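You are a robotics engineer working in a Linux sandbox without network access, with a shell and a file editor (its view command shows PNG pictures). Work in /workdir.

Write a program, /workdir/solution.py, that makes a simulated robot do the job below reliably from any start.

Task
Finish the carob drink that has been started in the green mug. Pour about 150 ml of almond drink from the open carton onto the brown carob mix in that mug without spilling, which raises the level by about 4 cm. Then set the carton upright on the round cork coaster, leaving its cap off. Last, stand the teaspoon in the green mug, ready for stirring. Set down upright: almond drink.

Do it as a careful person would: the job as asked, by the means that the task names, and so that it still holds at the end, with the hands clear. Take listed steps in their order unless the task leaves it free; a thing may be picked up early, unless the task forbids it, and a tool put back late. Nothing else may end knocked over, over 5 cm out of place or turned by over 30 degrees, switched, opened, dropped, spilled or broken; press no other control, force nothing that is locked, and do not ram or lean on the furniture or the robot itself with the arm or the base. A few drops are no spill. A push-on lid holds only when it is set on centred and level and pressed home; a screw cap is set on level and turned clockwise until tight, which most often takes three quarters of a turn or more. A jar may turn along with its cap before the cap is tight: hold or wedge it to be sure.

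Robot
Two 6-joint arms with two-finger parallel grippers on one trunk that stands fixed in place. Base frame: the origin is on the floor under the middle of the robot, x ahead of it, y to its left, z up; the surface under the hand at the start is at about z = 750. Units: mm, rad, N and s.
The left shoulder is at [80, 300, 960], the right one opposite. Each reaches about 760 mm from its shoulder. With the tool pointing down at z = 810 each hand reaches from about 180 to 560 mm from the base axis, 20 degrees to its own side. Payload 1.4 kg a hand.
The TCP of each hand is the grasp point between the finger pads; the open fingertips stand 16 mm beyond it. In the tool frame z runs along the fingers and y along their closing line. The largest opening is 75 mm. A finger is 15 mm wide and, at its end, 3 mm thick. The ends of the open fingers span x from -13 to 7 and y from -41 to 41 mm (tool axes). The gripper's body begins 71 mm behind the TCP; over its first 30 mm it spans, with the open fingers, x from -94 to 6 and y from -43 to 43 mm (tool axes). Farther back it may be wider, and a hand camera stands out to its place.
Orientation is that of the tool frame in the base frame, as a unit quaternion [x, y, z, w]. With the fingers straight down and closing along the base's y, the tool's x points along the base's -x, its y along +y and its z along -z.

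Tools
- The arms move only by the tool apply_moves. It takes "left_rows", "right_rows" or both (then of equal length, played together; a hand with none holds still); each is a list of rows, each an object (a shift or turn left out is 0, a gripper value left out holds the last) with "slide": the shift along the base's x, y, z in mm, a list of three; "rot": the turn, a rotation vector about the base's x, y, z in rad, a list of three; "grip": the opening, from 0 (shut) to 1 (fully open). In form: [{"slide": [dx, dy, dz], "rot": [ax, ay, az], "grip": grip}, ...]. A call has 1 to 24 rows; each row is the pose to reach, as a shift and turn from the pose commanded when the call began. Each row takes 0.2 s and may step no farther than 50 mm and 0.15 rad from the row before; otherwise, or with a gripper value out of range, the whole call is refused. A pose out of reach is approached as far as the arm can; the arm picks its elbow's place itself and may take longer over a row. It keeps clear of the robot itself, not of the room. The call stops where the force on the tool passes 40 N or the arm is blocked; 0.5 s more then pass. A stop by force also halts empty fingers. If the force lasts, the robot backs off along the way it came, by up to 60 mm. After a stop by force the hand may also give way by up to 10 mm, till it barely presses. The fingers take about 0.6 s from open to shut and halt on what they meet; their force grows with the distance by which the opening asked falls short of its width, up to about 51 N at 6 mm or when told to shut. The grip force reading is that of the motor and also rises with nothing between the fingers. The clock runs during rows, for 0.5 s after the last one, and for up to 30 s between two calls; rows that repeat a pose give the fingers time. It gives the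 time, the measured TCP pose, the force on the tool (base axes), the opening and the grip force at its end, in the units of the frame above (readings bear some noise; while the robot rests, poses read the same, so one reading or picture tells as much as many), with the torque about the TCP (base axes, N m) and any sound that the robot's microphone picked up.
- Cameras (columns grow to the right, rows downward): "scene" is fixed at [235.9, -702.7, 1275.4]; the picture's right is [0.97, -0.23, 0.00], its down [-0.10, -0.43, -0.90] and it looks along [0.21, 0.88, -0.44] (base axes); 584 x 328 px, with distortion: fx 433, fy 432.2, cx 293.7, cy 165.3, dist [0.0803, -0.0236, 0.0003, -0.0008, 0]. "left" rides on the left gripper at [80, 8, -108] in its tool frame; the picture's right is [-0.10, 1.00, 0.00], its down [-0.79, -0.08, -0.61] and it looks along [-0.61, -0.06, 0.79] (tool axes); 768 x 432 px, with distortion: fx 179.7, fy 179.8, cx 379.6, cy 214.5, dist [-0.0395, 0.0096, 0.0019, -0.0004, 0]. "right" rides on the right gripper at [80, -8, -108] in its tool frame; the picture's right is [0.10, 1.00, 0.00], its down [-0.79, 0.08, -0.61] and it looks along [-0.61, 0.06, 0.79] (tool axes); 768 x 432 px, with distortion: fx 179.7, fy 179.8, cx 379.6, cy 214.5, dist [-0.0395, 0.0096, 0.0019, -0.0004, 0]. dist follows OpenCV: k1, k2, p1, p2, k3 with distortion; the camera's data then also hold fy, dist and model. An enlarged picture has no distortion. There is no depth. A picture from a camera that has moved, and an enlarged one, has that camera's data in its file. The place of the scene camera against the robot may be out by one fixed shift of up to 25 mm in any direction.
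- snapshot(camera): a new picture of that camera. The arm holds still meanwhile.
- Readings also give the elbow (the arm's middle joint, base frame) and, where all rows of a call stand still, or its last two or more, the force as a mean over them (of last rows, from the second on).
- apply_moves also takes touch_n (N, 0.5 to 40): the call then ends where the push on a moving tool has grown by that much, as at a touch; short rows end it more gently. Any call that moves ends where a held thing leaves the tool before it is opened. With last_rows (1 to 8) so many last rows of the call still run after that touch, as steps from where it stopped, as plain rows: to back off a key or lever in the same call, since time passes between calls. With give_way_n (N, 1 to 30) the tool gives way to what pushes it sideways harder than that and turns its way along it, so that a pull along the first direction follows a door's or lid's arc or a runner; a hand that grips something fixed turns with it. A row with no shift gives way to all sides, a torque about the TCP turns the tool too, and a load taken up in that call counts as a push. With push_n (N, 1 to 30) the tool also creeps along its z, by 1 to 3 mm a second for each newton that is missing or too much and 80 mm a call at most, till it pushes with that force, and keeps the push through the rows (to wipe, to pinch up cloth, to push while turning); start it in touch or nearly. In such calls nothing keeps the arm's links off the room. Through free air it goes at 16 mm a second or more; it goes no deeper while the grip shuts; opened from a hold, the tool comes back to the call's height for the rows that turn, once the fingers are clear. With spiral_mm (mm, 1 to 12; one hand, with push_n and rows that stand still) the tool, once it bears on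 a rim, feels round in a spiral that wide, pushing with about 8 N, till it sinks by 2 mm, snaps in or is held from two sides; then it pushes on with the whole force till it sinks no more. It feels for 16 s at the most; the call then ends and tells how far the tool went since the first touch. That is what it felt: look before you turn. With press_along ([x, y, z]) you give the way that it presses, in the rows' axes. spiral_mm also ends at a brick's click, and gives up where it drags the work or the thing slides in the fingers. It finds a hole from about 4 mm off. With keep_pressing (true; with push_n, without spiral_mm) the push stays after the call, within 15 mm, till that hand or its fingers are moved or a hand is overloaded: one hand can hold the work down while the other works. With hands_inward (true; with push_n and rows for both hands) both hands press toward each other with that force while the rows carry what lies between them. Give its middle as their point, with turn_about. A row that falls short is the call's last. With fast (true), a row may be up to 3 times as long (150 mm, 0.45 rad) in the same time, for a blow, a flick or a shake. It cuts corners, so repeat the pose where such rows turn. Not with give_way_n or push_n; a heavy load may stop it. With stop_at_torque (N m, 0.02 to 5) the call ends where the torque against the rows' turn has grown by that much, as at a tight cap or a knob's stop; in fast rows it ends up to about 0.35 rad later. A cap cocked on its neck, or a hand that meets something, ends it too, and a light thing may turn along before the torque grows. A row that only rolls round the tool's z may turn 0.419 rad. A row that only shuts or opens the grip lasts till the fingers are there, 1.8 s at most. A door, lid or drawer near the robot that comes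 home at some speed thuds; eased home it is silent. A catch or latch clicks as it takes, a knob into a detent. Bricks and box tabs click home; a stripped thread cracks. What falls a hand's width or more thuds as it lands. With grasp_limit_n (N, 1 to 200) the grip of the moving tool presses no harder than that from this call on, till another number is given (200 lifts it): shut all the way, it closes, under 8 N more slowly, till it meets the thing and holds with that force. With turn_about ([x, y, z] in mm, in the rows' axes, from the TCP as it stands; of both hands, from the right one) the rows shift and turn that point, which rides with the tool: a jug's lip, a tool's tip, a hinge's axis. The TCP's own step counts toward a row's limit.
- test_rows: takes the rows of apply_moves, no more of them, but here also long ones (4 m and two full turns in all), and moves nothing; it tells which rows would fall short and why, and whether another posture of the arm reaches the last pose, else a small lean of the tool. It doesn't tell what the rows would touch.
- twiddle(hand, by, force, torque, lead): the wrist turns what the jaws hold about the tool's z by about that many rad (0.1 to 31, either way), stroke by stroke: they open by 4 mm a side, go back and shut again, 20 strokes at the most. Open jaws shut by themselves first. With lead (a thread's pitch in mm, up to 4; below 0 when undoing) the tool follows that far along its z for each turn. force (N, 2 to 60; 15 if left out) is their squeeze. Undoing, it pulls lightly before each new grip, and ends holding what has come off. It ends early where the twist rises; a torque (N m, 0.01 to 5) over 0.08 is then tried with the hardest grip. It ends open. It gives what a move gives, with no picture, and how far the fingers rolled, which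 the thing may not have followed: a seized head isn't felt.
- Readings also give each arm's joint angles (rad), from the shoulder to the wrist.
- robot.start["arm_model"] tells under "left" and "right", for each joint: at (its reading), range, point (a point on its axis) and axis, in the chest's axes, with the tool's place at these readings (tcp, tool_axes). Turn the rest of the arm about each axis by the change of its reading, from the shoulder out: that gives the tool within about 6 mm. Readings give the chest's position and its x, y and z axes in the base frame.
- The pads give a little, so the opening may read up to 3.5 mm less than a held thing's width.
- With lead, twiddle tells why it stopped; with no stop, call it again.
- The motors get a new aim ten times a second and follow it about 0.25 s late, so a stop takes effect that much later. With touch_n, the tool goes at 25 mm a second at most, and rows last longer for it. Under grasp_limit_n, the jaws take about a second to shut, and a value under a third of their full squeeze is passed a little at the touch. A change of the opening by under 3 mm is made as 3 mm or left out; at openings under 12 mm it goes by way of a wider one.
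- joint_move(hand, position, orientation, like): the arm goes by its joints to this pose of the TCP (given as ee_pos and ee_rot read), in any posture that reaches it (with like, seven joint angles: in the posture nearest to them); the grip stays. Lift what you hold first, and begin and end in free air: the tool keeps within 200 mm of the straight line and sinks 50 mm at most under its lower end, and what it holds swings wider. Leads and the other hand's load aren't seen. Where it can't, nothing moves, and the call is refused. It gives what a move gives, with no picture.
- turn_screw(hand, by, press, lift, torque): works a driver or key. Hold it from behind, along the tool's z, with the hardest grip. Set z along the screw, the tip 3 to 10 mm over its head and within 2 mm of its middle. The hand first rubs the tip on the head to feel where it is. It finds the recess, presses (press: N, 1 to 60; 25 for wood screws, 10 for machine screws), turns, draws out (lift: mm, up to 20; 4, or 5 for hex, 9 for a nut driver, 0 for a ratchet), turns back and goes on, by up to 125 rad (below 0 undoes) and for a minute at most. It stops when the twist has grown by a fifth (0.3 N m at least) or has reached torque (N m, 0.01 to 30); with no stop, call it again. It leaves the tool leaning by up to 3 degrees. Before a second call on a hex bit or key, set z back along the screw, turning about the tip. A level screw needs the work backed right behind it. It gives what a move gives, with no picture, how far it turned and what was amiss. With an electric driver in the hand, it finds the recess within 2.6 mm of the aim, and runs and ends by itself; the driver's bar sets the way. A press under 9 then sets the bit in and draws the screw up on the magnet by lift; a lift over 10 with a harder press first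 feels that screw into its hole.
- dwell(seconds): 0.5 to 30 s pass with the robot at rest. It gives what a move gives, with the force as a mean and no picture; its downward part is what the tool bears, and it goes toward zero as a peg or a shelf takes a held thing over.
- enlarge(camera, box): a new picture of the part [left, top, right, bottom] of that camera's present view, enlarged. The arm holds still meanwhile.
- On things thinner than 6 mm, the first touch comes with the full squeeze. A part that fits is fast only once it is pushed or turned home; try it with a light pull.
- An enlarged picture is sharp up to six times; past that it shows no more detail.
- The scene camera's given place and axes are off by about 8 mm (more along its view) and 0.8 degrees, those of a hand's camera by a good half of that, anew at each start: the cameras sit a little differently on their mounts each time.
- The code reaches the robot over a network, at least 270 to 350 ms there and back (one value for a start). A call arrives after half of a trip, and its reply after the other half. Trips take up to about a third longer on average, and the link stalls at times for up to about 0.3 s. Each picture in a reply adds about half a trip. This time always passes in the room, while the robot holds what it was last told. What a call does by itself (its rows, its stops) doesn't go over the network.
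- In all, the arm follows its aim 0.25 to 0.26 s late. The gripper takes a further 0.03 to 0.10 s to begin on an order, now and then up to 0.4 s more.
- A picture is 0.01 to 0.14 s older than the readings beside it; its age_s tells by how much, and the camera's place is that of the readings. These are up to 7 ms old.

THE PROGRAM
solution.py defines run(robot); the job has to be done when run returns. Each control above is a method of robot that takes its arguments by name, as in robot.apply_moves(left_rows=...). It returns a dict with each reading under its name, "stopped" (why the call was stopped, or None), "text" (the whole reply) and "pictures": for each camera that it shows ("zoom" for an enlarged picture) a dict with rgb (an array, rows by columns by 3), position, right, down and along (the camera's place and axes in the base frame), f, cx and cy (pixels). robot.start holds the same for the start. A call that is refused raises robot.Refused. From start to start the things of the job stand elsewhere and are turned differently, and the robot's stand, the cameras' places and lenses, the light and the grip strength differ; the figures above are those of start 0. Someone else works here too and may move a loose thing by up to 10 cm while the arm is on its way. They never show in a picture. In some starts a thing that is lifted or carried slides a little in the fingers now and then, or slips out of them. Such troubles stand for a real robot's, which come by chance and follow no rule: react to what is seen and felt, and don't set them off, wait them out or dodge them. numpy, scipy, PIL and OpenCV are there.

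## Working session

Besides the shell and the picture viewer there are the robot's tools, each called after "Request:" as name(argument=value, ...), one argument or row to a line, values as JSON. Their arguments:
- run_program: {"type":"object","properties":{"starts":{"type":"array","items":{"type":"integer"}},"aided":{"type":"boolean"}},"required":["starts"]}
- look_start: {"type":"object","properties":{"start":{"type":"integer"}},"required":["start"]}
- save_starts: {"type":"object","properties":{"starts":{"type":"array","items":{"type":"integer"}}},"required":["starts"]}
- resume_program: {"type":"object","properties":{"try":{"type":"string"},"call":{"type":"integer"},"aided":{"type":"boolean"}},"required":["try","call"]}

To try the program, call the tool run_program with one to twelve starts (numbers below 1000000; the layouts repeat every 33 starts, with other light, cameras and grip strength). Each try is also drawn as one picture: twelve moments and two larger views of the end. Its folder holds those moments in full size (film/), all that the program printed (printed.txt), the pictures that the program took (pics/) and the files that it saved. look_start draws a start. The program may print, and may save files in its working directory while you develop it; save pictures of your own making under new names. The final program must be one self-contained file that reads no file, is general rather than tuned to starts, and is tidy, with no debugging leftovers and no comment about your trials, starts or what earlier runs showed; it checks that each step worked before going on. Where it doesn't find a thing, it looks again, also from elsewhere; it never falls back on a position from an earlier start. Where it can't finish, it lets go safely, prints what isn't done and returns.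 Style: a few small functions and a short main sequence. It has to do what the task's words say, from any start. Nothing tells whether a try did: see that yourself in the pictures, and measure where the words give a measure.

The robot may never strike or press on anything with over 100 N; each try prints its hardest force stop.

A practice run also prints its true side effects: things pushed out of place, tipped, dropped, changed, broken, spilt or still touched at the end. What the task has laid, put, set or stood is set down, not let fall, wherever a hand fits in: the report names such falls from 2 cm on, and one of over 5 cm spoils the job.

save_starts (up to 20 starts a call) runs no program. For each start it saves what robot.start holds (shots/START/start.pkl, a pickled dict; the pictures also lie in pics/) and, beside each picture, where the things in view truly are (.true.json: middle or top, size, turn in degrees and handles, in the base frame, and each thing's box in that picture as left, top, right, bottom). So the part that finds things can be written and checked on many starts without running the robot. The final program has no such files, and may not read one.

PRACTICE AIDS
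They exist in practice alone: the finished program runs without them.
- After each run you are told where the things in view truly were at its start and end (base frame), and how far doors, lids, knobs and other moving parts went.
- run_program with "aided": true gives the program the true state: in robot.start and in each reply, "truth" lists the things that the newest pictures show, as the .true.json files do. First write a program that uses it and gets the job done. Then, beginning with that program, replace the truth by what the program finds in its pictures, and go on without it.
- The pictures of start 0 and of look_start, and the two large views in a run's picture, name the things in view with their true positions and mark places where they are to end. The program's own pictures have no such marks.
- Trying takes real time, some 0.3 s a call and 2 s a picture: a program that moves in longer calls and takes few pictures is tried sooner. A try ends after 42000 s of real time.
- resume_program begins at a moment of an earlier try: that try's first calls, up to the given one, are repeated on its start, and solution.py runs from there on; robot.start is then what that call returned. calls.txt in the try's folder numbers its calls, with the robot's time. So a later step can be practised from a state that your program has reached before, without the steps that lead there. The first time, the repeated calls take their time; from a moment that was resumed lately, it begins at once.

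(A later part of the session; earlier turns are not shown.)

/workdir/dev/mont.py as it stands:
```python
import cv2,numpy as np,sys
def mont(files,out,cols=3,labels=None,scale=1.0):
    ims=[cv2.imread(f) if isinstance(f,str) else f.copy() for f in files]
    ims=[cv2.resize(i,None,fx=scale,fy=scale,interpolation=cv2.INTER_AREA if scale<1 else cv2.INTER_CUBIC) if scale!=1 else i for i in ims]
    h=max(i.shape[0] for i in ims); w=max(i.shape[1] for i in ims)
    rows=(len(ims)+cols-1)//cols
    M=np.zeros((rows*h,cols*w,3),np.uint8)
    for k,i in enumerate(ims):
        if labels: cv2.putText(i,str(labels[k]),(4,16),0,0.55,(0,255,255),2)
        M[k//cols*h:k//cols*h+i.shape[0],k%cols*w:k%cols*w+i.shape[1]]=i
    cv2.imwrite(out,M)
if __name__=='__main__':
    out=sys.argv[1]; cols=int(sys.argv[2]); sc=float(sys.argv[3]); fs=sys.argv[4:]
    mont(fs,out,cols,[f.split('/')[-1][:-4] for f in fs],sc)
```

View /workdir/dev/m0.png

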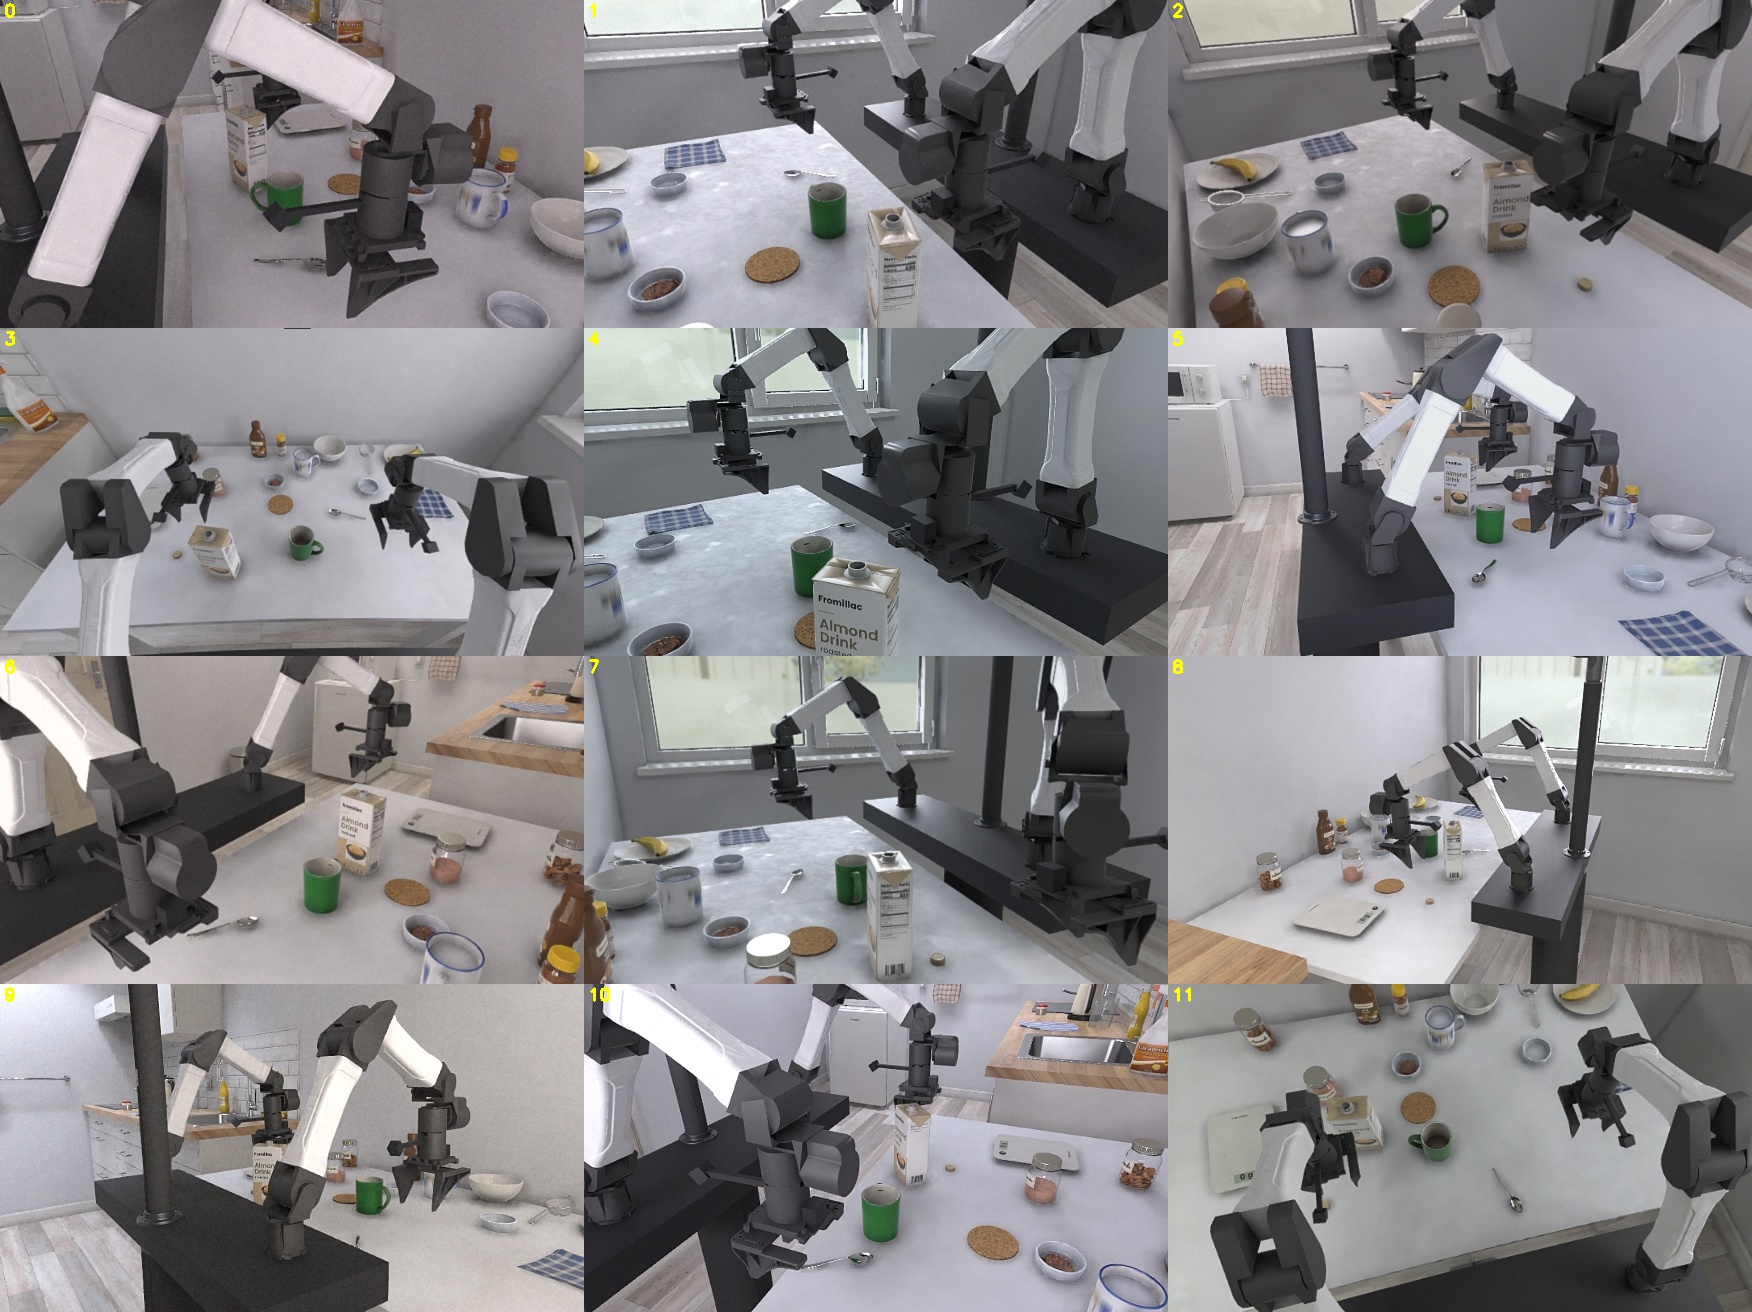

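View /workdir/dev/m1.png

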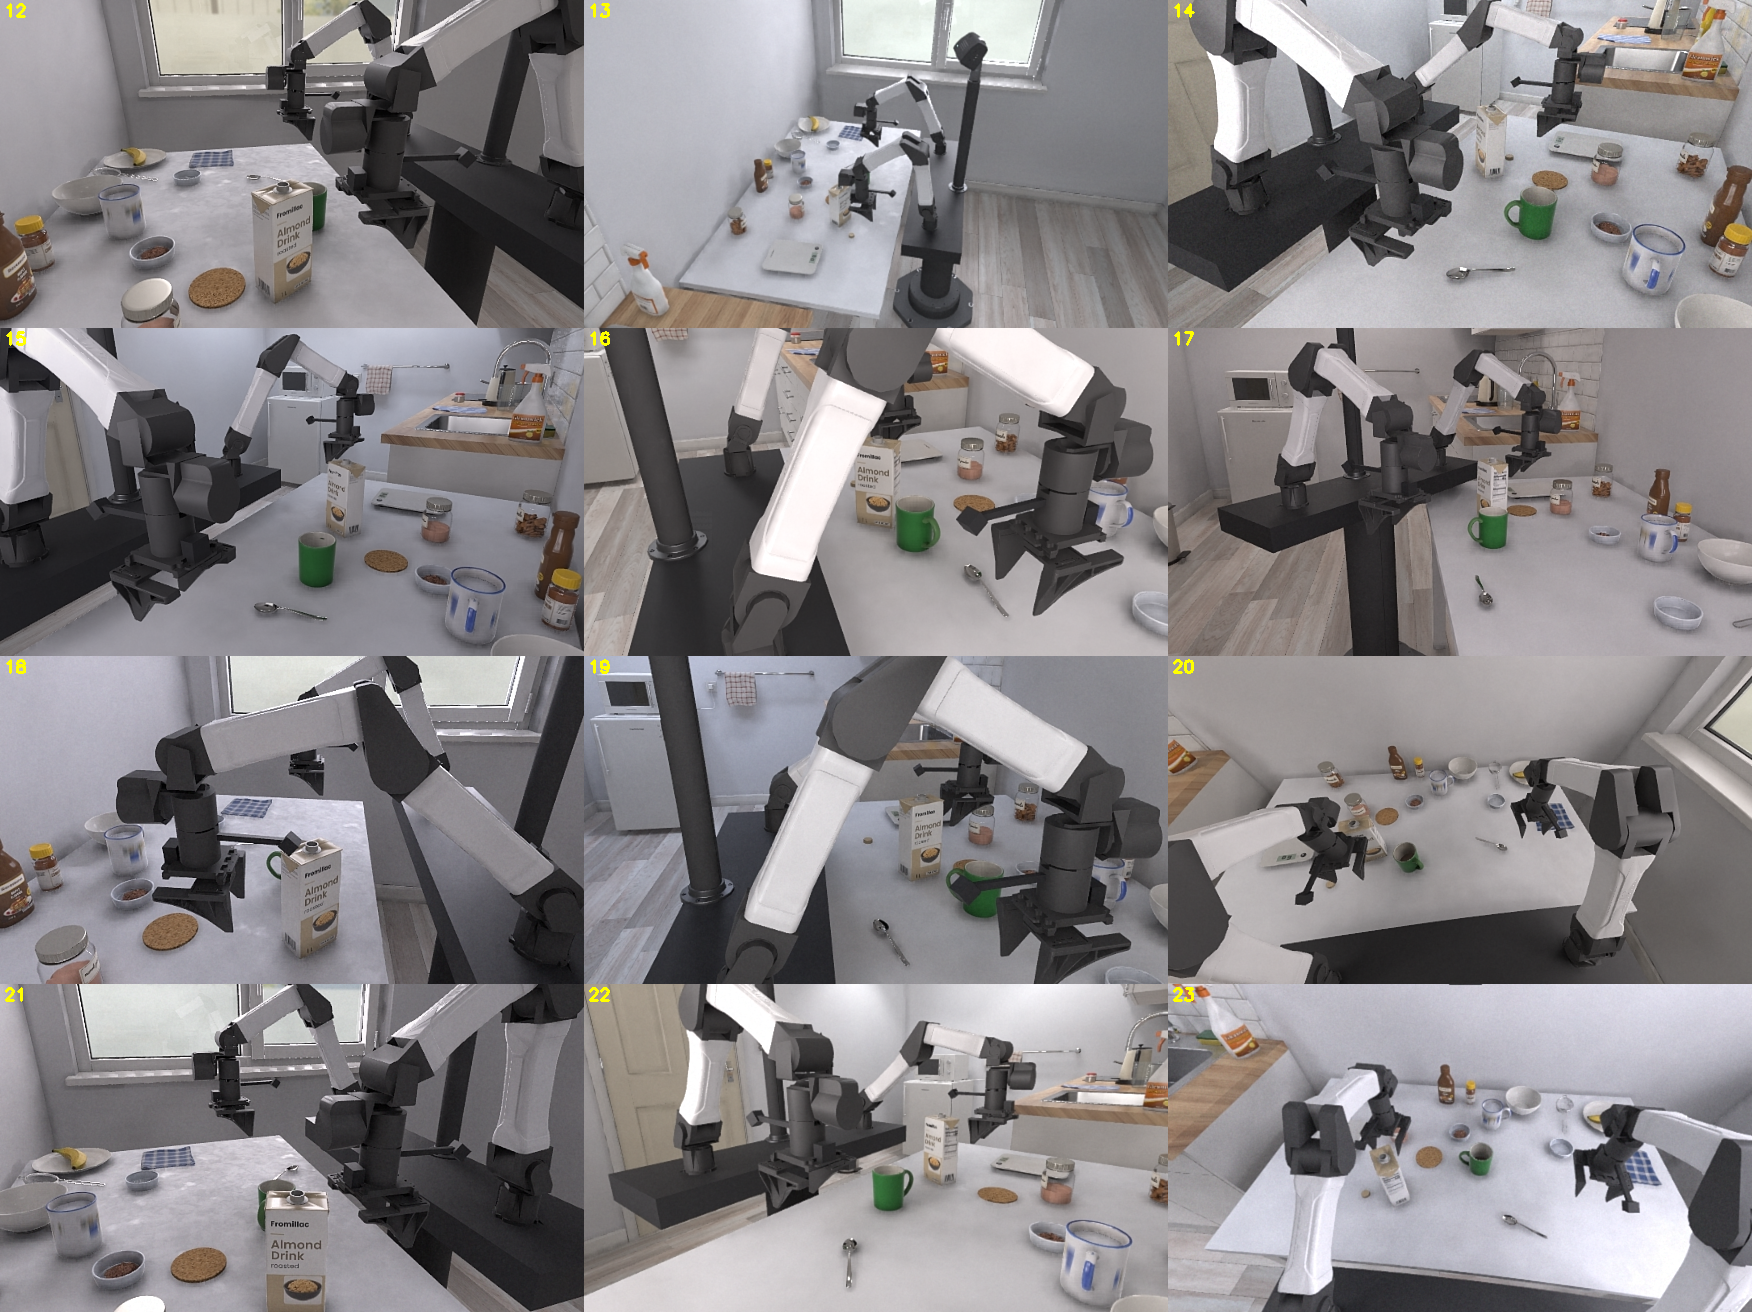

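View /workdir/dev/m2.png

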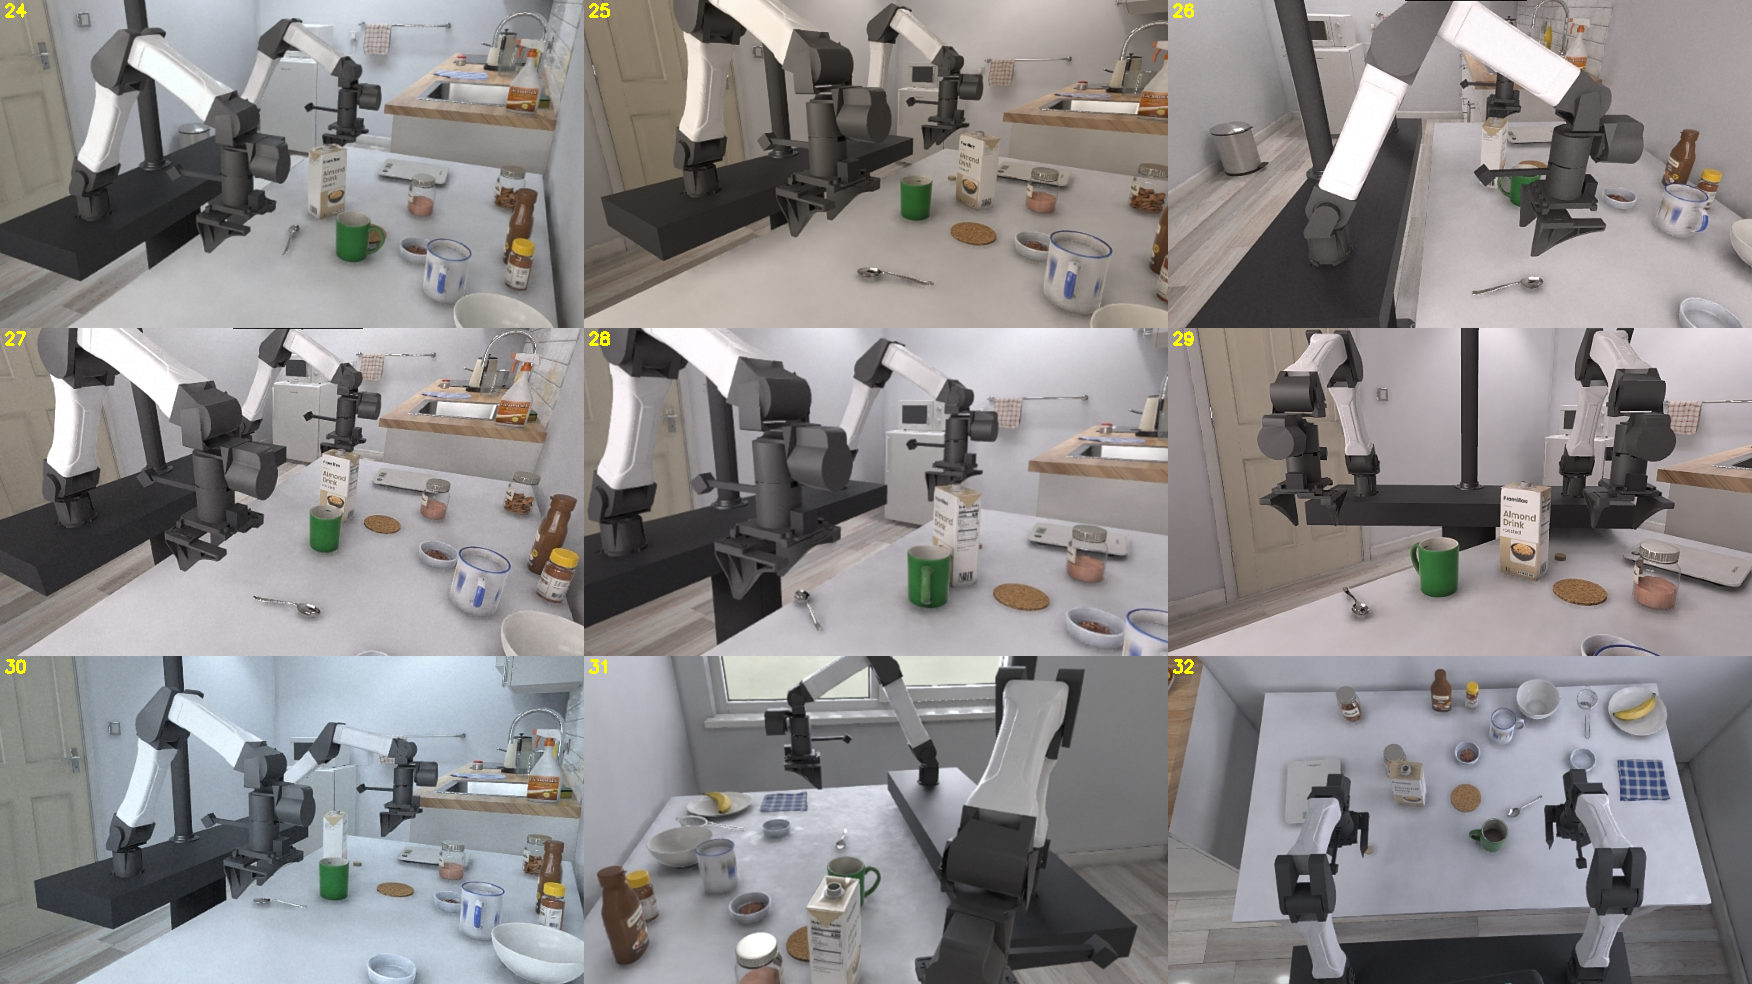

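```bash
cd /workdir; cat > solution.py <<'E'
import numpy as np, pickle, os, sys
from scipy.spatial.transform import Rotation as Rot
def run(robot):
    print(os.getcwd(), os.listdir('.'), sys.version)
    print([a for a in dir(robot) if not a.startswith('_')])
    def show(r):
        print({k:v for k,v in r.items() if k not in('text','pictures','truth','arm_model')}, list(r['pictures'])); print(r['text'][-600:])
    rows=[{'slide':[0,0,0]}]
    r=robot.apply_moves(left_rows=rows,right_rows=rows); show(r)
    rows=[{'slide':[0,0,30*i]} for i in range(1,6)]
    r=robot.apply_moves(left_rows=rows,right_rows=rows); show(r)
    r=robot.dwell(seconds=1); show(r)
    rows=[{'slide':[0,0,15*i],'rot':[0,0.0,0]} for i in range(1,6)]
    print(robot.test_rows(left_rows=rows,right_rows=rows))
    r=robot.snapshot(camera='left'); show(r)
    print(r.get('truth'))
    r=robot.snapshot(camera='right'); show(r)
    r=robot.enlarge(camera='left',box=[200,0,500,300]); show(r)
    print({k:(v if k!='rgb' else v.shape) for k,v in r['pictures']['zoom'].items()})
    r=robot.enlarge(camera='right',box=[400,50,700,220]); show(r)
    print({k:(v if k!='rgb' else v.shape) for k,v in r['pictures']['zoom'].items()})
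    r=robot.enlarge(camera='right',box=[0,0,768,432]); show(r)
    print({k:(v if k!='rgb' else v.shape) for k,v in r['pictures']['zoom'].items()})
    print(r.get('truth'))
E
```

```text
(no output)
```

Request:
run_program(
  starts=[0],
  aided=true,
)

```text
start 0: the program ran to its end; ended at 7 s after 9 calls; force stops 0; side effects: none; picture: runs/003_start0/film.png
truly, at the start (base frame, mm): almond drink carton middle [355.0, 241.0, 852.0], turned -67.0 degrees; mug middle [391.0, 78.0, 797.0], turned 162.0 degrees; coaster middle [590.0, 176.0, 753.0], turned 122.0 degrees; teaspoon middle [382.0, -81.0, 757.0], turned -23.0 degrees; lid middle [400.0, 420.0, 755.0], turned -90.0 degrees; lid middle [685.0, 322.0, 849.0], turned -75.0 degrees; kitchen scale tare button middle [522.0, 541.0, 769.0], slid to -0.0 (shut 0.0, open 2.0); carob jar middle [685.0, 322.0, 801.0], turned -75.0 degrees; napkin middle [611.0, -476.0, 752.0], its own corners [[539.0, -391.0, 751.0], [536.0, -403.0, 752.0], [544.0, -400.0, 753.0], [546.0, -399.0, 755.0]], 27% lying open; small dish middle [685.0, -298.0, 763.0], turned -90.0 degrees; kitchen scale middle [605.0, 600.0, 759.0], turned -87.0 degrees; small dish middle [725.0, 87.0, 763.0], turned -90.0 degrees
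truly, at the end (base frame, mm): almond drink carton middle [355.0, 241.0, 851.0], turned -67.0 degrees; mug middle [391.0, 78.0, 797.0], turned 162.0 degrees; coaster middle [590.0, 176.0, 753.0], turned 122.0 degrees; teaspoon middle [382.0, -81.0, 757.0], turned -23.0 degrees; lid middle [400.0, 420.0, 755.0], turned -90.0 degrees; lid middle [685.0, 322.0, 849.0], turned -75.0 degrees; carob jar middle [685.0, 322.0, 801.0], turned -75.0 degrees; kitchen scale tare button middle [522.0, 541.0, 769.0], slid to -0.0 (shut 0.0, open 2.0); napkin middle [611.0, -476.0, 752.0], its own corners [[539.0, -391.0, 751.0], [536.0, -403.0, 752.0], [544.0, -400.0, 753.0], [546.0, -399.0, 755.0]], 27% lying open; small dish middle [685.0, -298.0, 763.0], turned -90.0 degrees; kitchen scale middle [605.0, 600.0, 759.0], turned -87.0 degrees
truly, parts that move: kitchen scale tare button slides from 0 (shut) to 2 (open) mm: -0 at the start, -0 to -0 on the way, -0 at the end
 times; it has an f, cx and cy of its own
{'position': array([ 318.6, -308.1, 1117.2]), 'right': array([-0.1076,  0.9942, -0.0079]), 'down': array([0.7672, 0.088 , 0.6353]), 'along': array([ 0.6323,  0.0623, -0.7722]), 'f': 438.6, 'cx': -42.8, 'cy': 421.7, 'age_s': 0.042, 'rgb': (435, 768, 3)}
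{'stopped': None, '0.97 times; it has an f, cx and cy of its own': ''} ['zoom']
0.97 times; it has an f, cx and cy of its own
{'position': array([ 318.6, -308.1, 1117.2]), 'right': array([-0.1076,  0.9942, -0.0079]), 'down': array([0.7672, 0.088 , 0.6353]), 'along': array([ 0.6323,  0.0623, -0.7722]), 'f': 174.2, 'cx': 380.3, 'cy': 217.6, 'age_s': 0.017, 'rgb': (435, 768, 3)}
[{'name': 'almond drink carton', 'centre': [355.0, 241.0, 851.0], 'size': [90.0, 61.0, 203.0], 'yaw': -67.0, 'tilt': 0, 'foot_top_z': [750.0, 953.0]}, {'name': 'mug', 'centre': [391.0, 78.0, 797.0], 'size': [116.0, 78.0, 95.0], 'yaw': 162.0, 'tilt': 0, 'foot_top_z': [750.0, 845.0], 'handles': [[340.0, 95.0, 805.0]]}, {'name': 'coaster', 'centre': [590.0, 176.0, 753.0], 'size': [100.0, 100.0, 6.0], 'yaw': 122.0, 'tilt': 0, 'foot_top_z': [750.0, 756.0]}, {'name': 'teaspoon', 'centre': [382.0, -81.0, 757.0], 'size': [140.0, 29.0, 14.0], 'yaw': -23.0, 'tilt': 0, 'foot_top_z': [750.0, 764.0], 'handles': [[364.0, -74.0, 757.0]]}, {'name': 'lid', 'centre': [400.0, 420.0, 755.0], 'size': [27.0, 27.0, 11.0], 'yaw': -90.0, 'tilt': 0, 'foot_top_z': [750.0, 761.0]}, {'name': 'lid', 'centre': [685.0, 322.0, 849.0], 'size': [61.0, 61.0, 15.0], 'yaw': -75.0, 'tilt': 0, 'foot_top_z': [841.0, 856.0]}, {'name': 'carob jar', 'centre': [685.0, 322.0, 801.0], 'size': [72.0, 72.0, 103.0], 'yaw': -75.0, 'tilt': 0, 'foot_top_z': [750.0, 853.0]}, {'name': 'kitchen scale tare button', 'centre': [522.0, 541.0, 769.0], 'handles': [[522.0, 541.0, 771.0]], 'moves': 'slides', 'axis': [0.0, 0.0, -1.0], 'now': -0.0, 'shut_open': [0.0, 2.0]}, {'name': 'napkin', 'centre': [611.0, -476.0, 752.0], 'corners': [[688.0, -407.0, 752.0], [539.0, -391.0, 751.0], [536.0, -549.0, 760.0], [679.0, -557.0, 752.0]], 'top_z': 761.0, 'own_corners':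 [[539.0, -391.0, 751.0], [536.0, -403.0, 752.0], [544.0, -400.0, 753.0], [546.0, -399.0, 755.0]], 'lies_open': 0.27}, {'name': 'small dish', 'centre': [685.0, -298.0, 763.0], 'size': [85.0, 85.0, 26.0], 'yaw': -90.0, 'tilt': 0, 'foot_top_z': [750.0, 776.0]}, {'name': 'kitchen scale', 'centre': [605.0, 600.0, 759.0], 'size': [170.0, 220.0, 18.0], 'yaw': -87.0, 'tilt': 0, 'foot_top_z': [750.0, 768.0]}]
```

```bash
cd /workdir; ls -R runs | head -50; cut -c1-900 runs/003_start0/printed.txt | head -90; cat runs/003_start0/calls.txt
```

```text
runs:
003_start0

runs/003_start0:
calls.txt
film
film.png
pics
printed.txt
solution.py

runs/003_start0/film:
00_0s.png
01_0s.png
02_0s.png
03_5s.png
04_5s.png
05_5s.png
06_5s.png
07_5s.png
08_5s.png
09_7s.png
10_7s.png
11_7s.png

runs/003_start0/pics:
000_left.json
000_left.png
000_right.json
000_right.png
000_scene.json
000_scene.png
005_left.json
005_left.png
007_right.json
007_right.png
008_zoom.json
008_zoom.png
009_zoom.json
009_zoom.png
010_zoom.json
010_zoom.png
/workdir/runs/003_start0 ['.link', 'solution.py', 'printed.txt', 'pics'] 3.13.15 (main, Aug  5 2026, 12:25:43) [GCC 15.3.0]
['Refused', 'start']
{'stopped': None, 'clock': 0.9, 'left_ee_pos': [399.7, 301.5, 890.3], 'left_ee_rot': [0.001, 1.0, 0.001, 0.006], 'left_force': [-0.5, -0.1, -0.2], 'left_mean force': [-0.28, 0.22, 0.36], 'left_wrist_torque': [0.02, 0.01, 0.0], 'left_grip_width': 74.9, 'left_gripper_force': 0.1, 'left_joint angles': [-0.003, 0.461, 0.0, 1.613, 1.056, 1.573, -0.005], 'left_elbow': [197.0, 300.1, 1196.9], 'right_ee_pos': [398.7, -299.5, 885.6], 'right_ee_rot': [-0.005, 1.0, -0.003, 0.005], 'right_force': [-1.0, -0.5, -0.1], 'right_mean force': [-0.17, 0.54, 0.1], 'right_wrist_torque': [0.02, -0.01, 0.0], 'right_grip_width': 74.9, 'right_gripper_force':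 0.1, 'right_joint angles': [0.005, 0.463, 0.0, 1.628, 1.04, 1.576, -0.005], 'right_elbow': [198.0, -299.1, 1196.1], "left joints allow a turn about the tool's z of": [2.094, -2.094], "right joints allow a turn about the tool's z of": [2.094, -2.094], 'chest p
_elbow: [197.0, 300.1, 1196.9]
right_ee_pos: [398.7, -299.5, 885.6]
right_ee_rot: [-0.005, 1.0, -0.003, 0.005]
right_force: [-1.0, -0.5, -0.1]
right_mean force: [-0.17, 0.54, 0.1]
right_wrist_torque: [0.02, -0.01, 0.0]
right_grip_width: 74.9
right_gripper_force: 0.1
right_joint angles: [0.005, 0.463, 0.0, 1.628, 1.04, 1.576, -0.005]
right_elbow: [198.0, -299.1, 1196.1]
left joints allow a turn about the tool's z of: [2.094, -2.094]
right joints allow a turn about the tool's z of: [2.094, -2.094]
chest position: [-0.1, -0.0, 960.0]
chest axes: [[1.0, 0.0, 0.0], [0.0, 1.0, 0.0], [0.0, 0.0, 1.0]]
{'stopped': None, 'clock': 2.7, 'left_ee_pos': [398.7, 301.6, 1010.5], 'left_ee_rot': [0.001, 1.0, 0.001, 0.004], 'left_force': [-6.1, 0.6, -3.5], 'left_wrist_torque': [0.0, -0.07, -0.03], 'left_grip_width': 74.9, 'left_gripper_force': 0.0, 'left_joint angles': [-0.003, 0.447, 0.0, 1.152, 1.534, 1.573, -0.005], 'left_elbow': [194.1, 300.0, 1198.2], 'left hand out of reach, approached as far as the arm can': 'row 5 (row 5: joint 4 at its end (1 is at the shoulder); short by 30.0 mm and 0.0 rad)', 'right_ee_pos': [400.0, -299.0, 1011.8], 'right_ee_rot': [-0.006, 1.0, -0.003, 0.013], 'right_force': [-2.2, -0.4, -2.4], 'right_wrist_torque': [0.02, -0.13, 0.04], 'right_grip_width': 74.9, 'right_gripper_force': 0.1, 'right_joint angles': [0.005, 0.435, 0.0, 1.161, 1.518, 1.576, -0.007], 'right_elbow': [191.1, -299.0, 1199.1], 'right hand out of reach, approached as far as the arm can': 'row 5 
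right_force: [-2.2, -0.4, -2.4]
right_wrist_torque: [0.02, -0.13, 0.04]
right_grip_width: 74.9
right_gripper_force: 0.1
right_joint angles: [0.005, 0.435, 0.0, 1.161, 1.518, 1.576, -0.007]
right_elbow: [191.1, -299.0, 1199.1]
right hand out of reach, approached as far as the arm can: row 5 (row 5: joint 4 at its end (1 is at the shoulder); short by 26.0 mm and 0.0 rad)
left joints allow a turn about the tool's z of: [2.094, -2.094]
right joints allow a turn about the tool's z of: [2.094, -2.094]
chest position: [-0.1, -0.0, 960.0]
chest axes: [[1.0, 0.0, 0.0], [0.0, 1.0, 0.0], [0.0, 0.0, 1.0]]
{'stopped': None, 'clock': 4.5, 'left_ee_pos': [398.8, 301.6, 1010.6], 'left_ee_rot': [0.001, 1.0, 0.001, 0.004], 'left_force': [-4.1, -0.2, -2.0], 'left_mean force': [-3.53, -0.13, -2.6], 'left_wrist_torque': [0.02, -0.02, 0.02], 'left_grip_width': 74.9, 'left_gripper_force': 0.1, 'left_joint angles': [-0.003, 0.447, 0.0, 1.152, 1.534, 1.573, -0.005], 'left_elbow': [194.1, 300.0, 1198.2], 'right_ee_pos': [400.3, -300.0, 1011.6], 'right_ee_rot': [-0.005, 1.0, -0.003, 0.014], 'right_force': [-5.4, 0.8, -3.2], 'right_mean force': [-4.75, 0.06, -2.99], 'right_wrist_torque': [-0.01, -0.12, 0.04], 'right_grip_width': 74.9, 'right_gripper_force': 0.1, 'right_joint angles': [0.003, 0.435, 0.0, 1.161, 1.518, 1.576, -0.007], 'right_elbow': [191.1, -299.0, 1199.1], 'chest position': [-0.1, -0.0, 960.0], 'chest axes': [[1.0, 0.0, 0.0], [0.0, 1.0, 0.0], [0.0, 0.0, 1.0]]} []
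.02]
left_grip_width: 74.9
left_gripper_force: 0.1
left_joint angles: [-0.003, 0.447, 0.0, 1.152, 1.534, 1.573, -0.005]
left_elbow: [194.1, 300.0, 1198.2]
right_ee_pos: [400.3, -300.0, 1011.6]
right_ee_rot: [-0.005, 1.0, -0.003, 0.014]
right_force: [-5.4, 0.8, -3.2]
right_mean force: [-4.75, 0.06, -2.99]
right_wrist_torque: [-0.01, -0.12, 0.04]
right_grip_width: 74.9
right_gripper_force: 0.1
right_joint angles: [0.003, 0.435, 0.0, 1.161, 1.518, 1.576, -0.007]
right_elbow: [191.1, -299.0, 1199.1]
chest position: [-0.1, -0.0, 960.0]
chest axes: [[1.0, 0.0, 0.0], [0.0, 1.0, 0.0], [0.0, 0.0, 1.0]]
{'stopped': None, 'text': 'left hand would fall short: row 1, 2, 3, 4, 5 (row 1: joint 4 at its end (1 is at the shoulder); short by 13.0 mm and 0.0 rad; no clear posture reaches the last pose from here; it does with the tool turned by [0.0, -0.262, 0.0] rad about the base axes)\nright hand would fall short: row 1, 2, 3, 4, 5 (row 1: joint 4 at its end (1 is at the shoulder); short by 13.0 mm and 0.0 rad; no clear posture reaches the last pose from here; it does with the tool turned by [0.0, -0.262, 0.0] rad about the base axes)', 'left hand would fall short': 'row 1, 2, 3, 4, 5 (row 1: joint 4 at its end (1 is at the shoulder); short by 13.0 mm and 0.0 rad; no clear posture reaches the last pose from here; it does with the tool turned by [0.0, -0.262, 0.0] rad about the base axes)', 'right hand would fall short': 'row 1, 2, 3, 4, 5 (row 1: joint 4 at its end (1 is at the shoulder); shor
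{'stopped': None, 'taken': ''} ['left']
taken
[{'name': 'almond drink carton', 'centre': [355.0, 241.0, 851.0], 'size': [90.0, 61.0, 203.0], 'yaw': -67.0, 'tilt': 0, 'foot_top_z': [750.0, 953.0]}, {'name': 'mug', 'centre': [391.0, 78.0, 797.0], 'size': [116.0, 78.0, 95.0], 'yaw': 162.0, 'tilt': 0, 'foot_top_z': [750.0, 845.0], 'handles': [[340.0, 95.0, 805.0]]}, {'name': 'coaster', 'centre': [590.0, 176.0, 753.0], 'size': [100.0, 100.0, 6.0], 'yaw': 122.0, 'tilt': 0, 'foot_top_z': [750.0, 756.0]}, {'name': 'teaspoon', 'centre': [382.0, -81.0, 757.0], 'size': [140.0, 29.0, 14.0], 'yaw': -23.0, 'tilt': 0, 'foot_top_z': [750.0, 764.0], 'handles': [[364.0, -74.0, 757.0]]}, {'name': 'lid', 'centre': [400.0, 420.0, 755.0], 'size': [27.0, 27.0, 11.0], 'yaw': -90.0, 'tilt': 0, 'foot_top_z': [750.0, 761.0]}, {'name': 'lid', 'centre': [685.0, 322.0, 849.0], 'size': [61.0, 61.0, 15.0], 'yaw': -75.0, 'tilt': 0, 'foot_top_z': [841.0, 856.0]}, {'
{'stopped': None, 'taken': ''} ['right']
taken
{'stopped': None, '1.39 times; it has an f, cx and cy of its own': ''} ['zoom']
1.39 times; it has an f, cx and cy of its own
{'position': array([ 319. ,  309.3, 1117.8]), 'right': array([0.0988, 0.9951, 0.0024]), 'down': array([ 0.7797, -0.0789,  0.6212]), 'along': array([ 0.6183, -0.0596, -0.7836]), 'f': 249.5, 'cx': 426.1, 'cy': 313.1, 'age_s': 0.02, 'rgb': (435, 768, 3)}
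{'stopped': None, '2.44 times; it has an f, cx and cy of its own': ''} ['zoom']
2.44 times; it has an f, cx and cy of its own
{'position': array([ 318.6, -308.1, 1117.2]), 'right': array([-0.1076,  0.9942, -0.0079]), 'down': array([0.7672, 0.088 , 0.6353]), 'along': array([ 0.6323,  0.0623, -0.7722]), 'f': 438.6, 'cx': -42.8, 'cy': 421.7, 'age_s': 0.042, 'rgb': (435, 768, 3)}
{'stopped': None, '0.97 times; it has an f, cx and cy of its own': ''} ['zoom']
0.97 times; it has an f, cx and cy of its own
{'position': array([ 318.6, -308.1, 1117.2]), 'right': array([-0.1076,  0.9942, -0.0079]), 'down': array([0.7672, 0.088 , 0.6353]), 'along': array([ 0.6323,  0.0623, -0.7722]), 'f': 174.2, 'cx': 380.3, 'cy': 217.6, 'age_s': 0.017, 'rgb': (435, 768, 3)}
[{'name': 'almond drink carton', 'centre': [355.0, 241.0, 851.0], 'size': [90.0, 61.0, 203.0], 'yaw': -67.0, 'tilt': 0, 'foot_top_z': [750.0, 953.0]}, {'name': 'mug', 'centre': [391.0, 78.0, 797.0], 'size': [116.0, 78.0, 95.0], 'yaw': 162.0, 'tilt': 0, 'foot_top_z': [750.0, 845.0], 'handles': [[340.0, 95.0, 805.0]]}, {'name': 'coaster', 'centre': [590.0, 176.0, 753.0], 'size': [100.0, 100.0, 6.0], 'yaw': 122.0, 'tilt': 0, 'foot_top_z': [750.0, 756.0]}, {'name': 'teaspoon', 'centre': [382.0, -81.0, 757.0], 'size': [140.0, 29.0, 14.0], 'yaw': -23.0, 'tilt': 0, 'foot_top_z': [750.0, 764.0], 'handles': [[364.0, -74.0, 757.0]]}, {'name': 'lid', 'centre': [400.0, 420.0, 755.0], 'size': [27.0, 27.0, 11.0], 'yaw': -90.0, 'tilt': 0, 'foot_top_z': [750.0, 761.0]}, {'name': 'lid', 'centre': [685.0, 322.0, 849.0], 'size': [61.0, 61.0, 15.0], 'yaw': -75.0, 'tilt': 0, 'foot_top_z': [841.0, 856.0]}, {'
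1 0.9 s apply_moves
2 2.7 s apply_moves
3 4.5 s dwell
4 4.8 s test_rows
5 5.1 s snapshot
6 5.6 s snapshot
7 6.0 s enlarge
8 6.5 s enlarge
9 6.9 s enlarge
```

```bash
cd /workdir; python3 dev/mont.py dev/m.png 2 1 runs/003_start0/pics/00[5-9]*.png runs/003_start0/pics/010*.png; ls -la runs/003_start0 pics
```

```text
pics:
total 8
drwxr-xr-x 2 agent agent 4096 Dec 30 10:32 .
drwxr-xr-x 7 agent agent 4096 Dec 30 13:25 ..

runs/003_start0:
total 856
drwxr-xr-x 4 agent agent   4096 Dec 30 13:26 .
drwxr-xr-x 3 agent agent   4096 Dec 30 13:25 ..
-rw-r--r-- 1 agent agent    154 Jan  1  1970 calls.txt
drwxr-xr-x 2 agent agent   4096 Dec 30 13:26 film
-rw-r--r-- 1 agent agent 831755 Jan  1  1970 film.png
drwxr-xr-x 2 agent agent   4096 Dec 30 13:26 pics
-rw-r--r-- 1 agent agent  12838 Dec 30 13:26 printed.txt
-rw-r--r-- 1 agent agent   1340 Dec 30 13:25 solution.py
```

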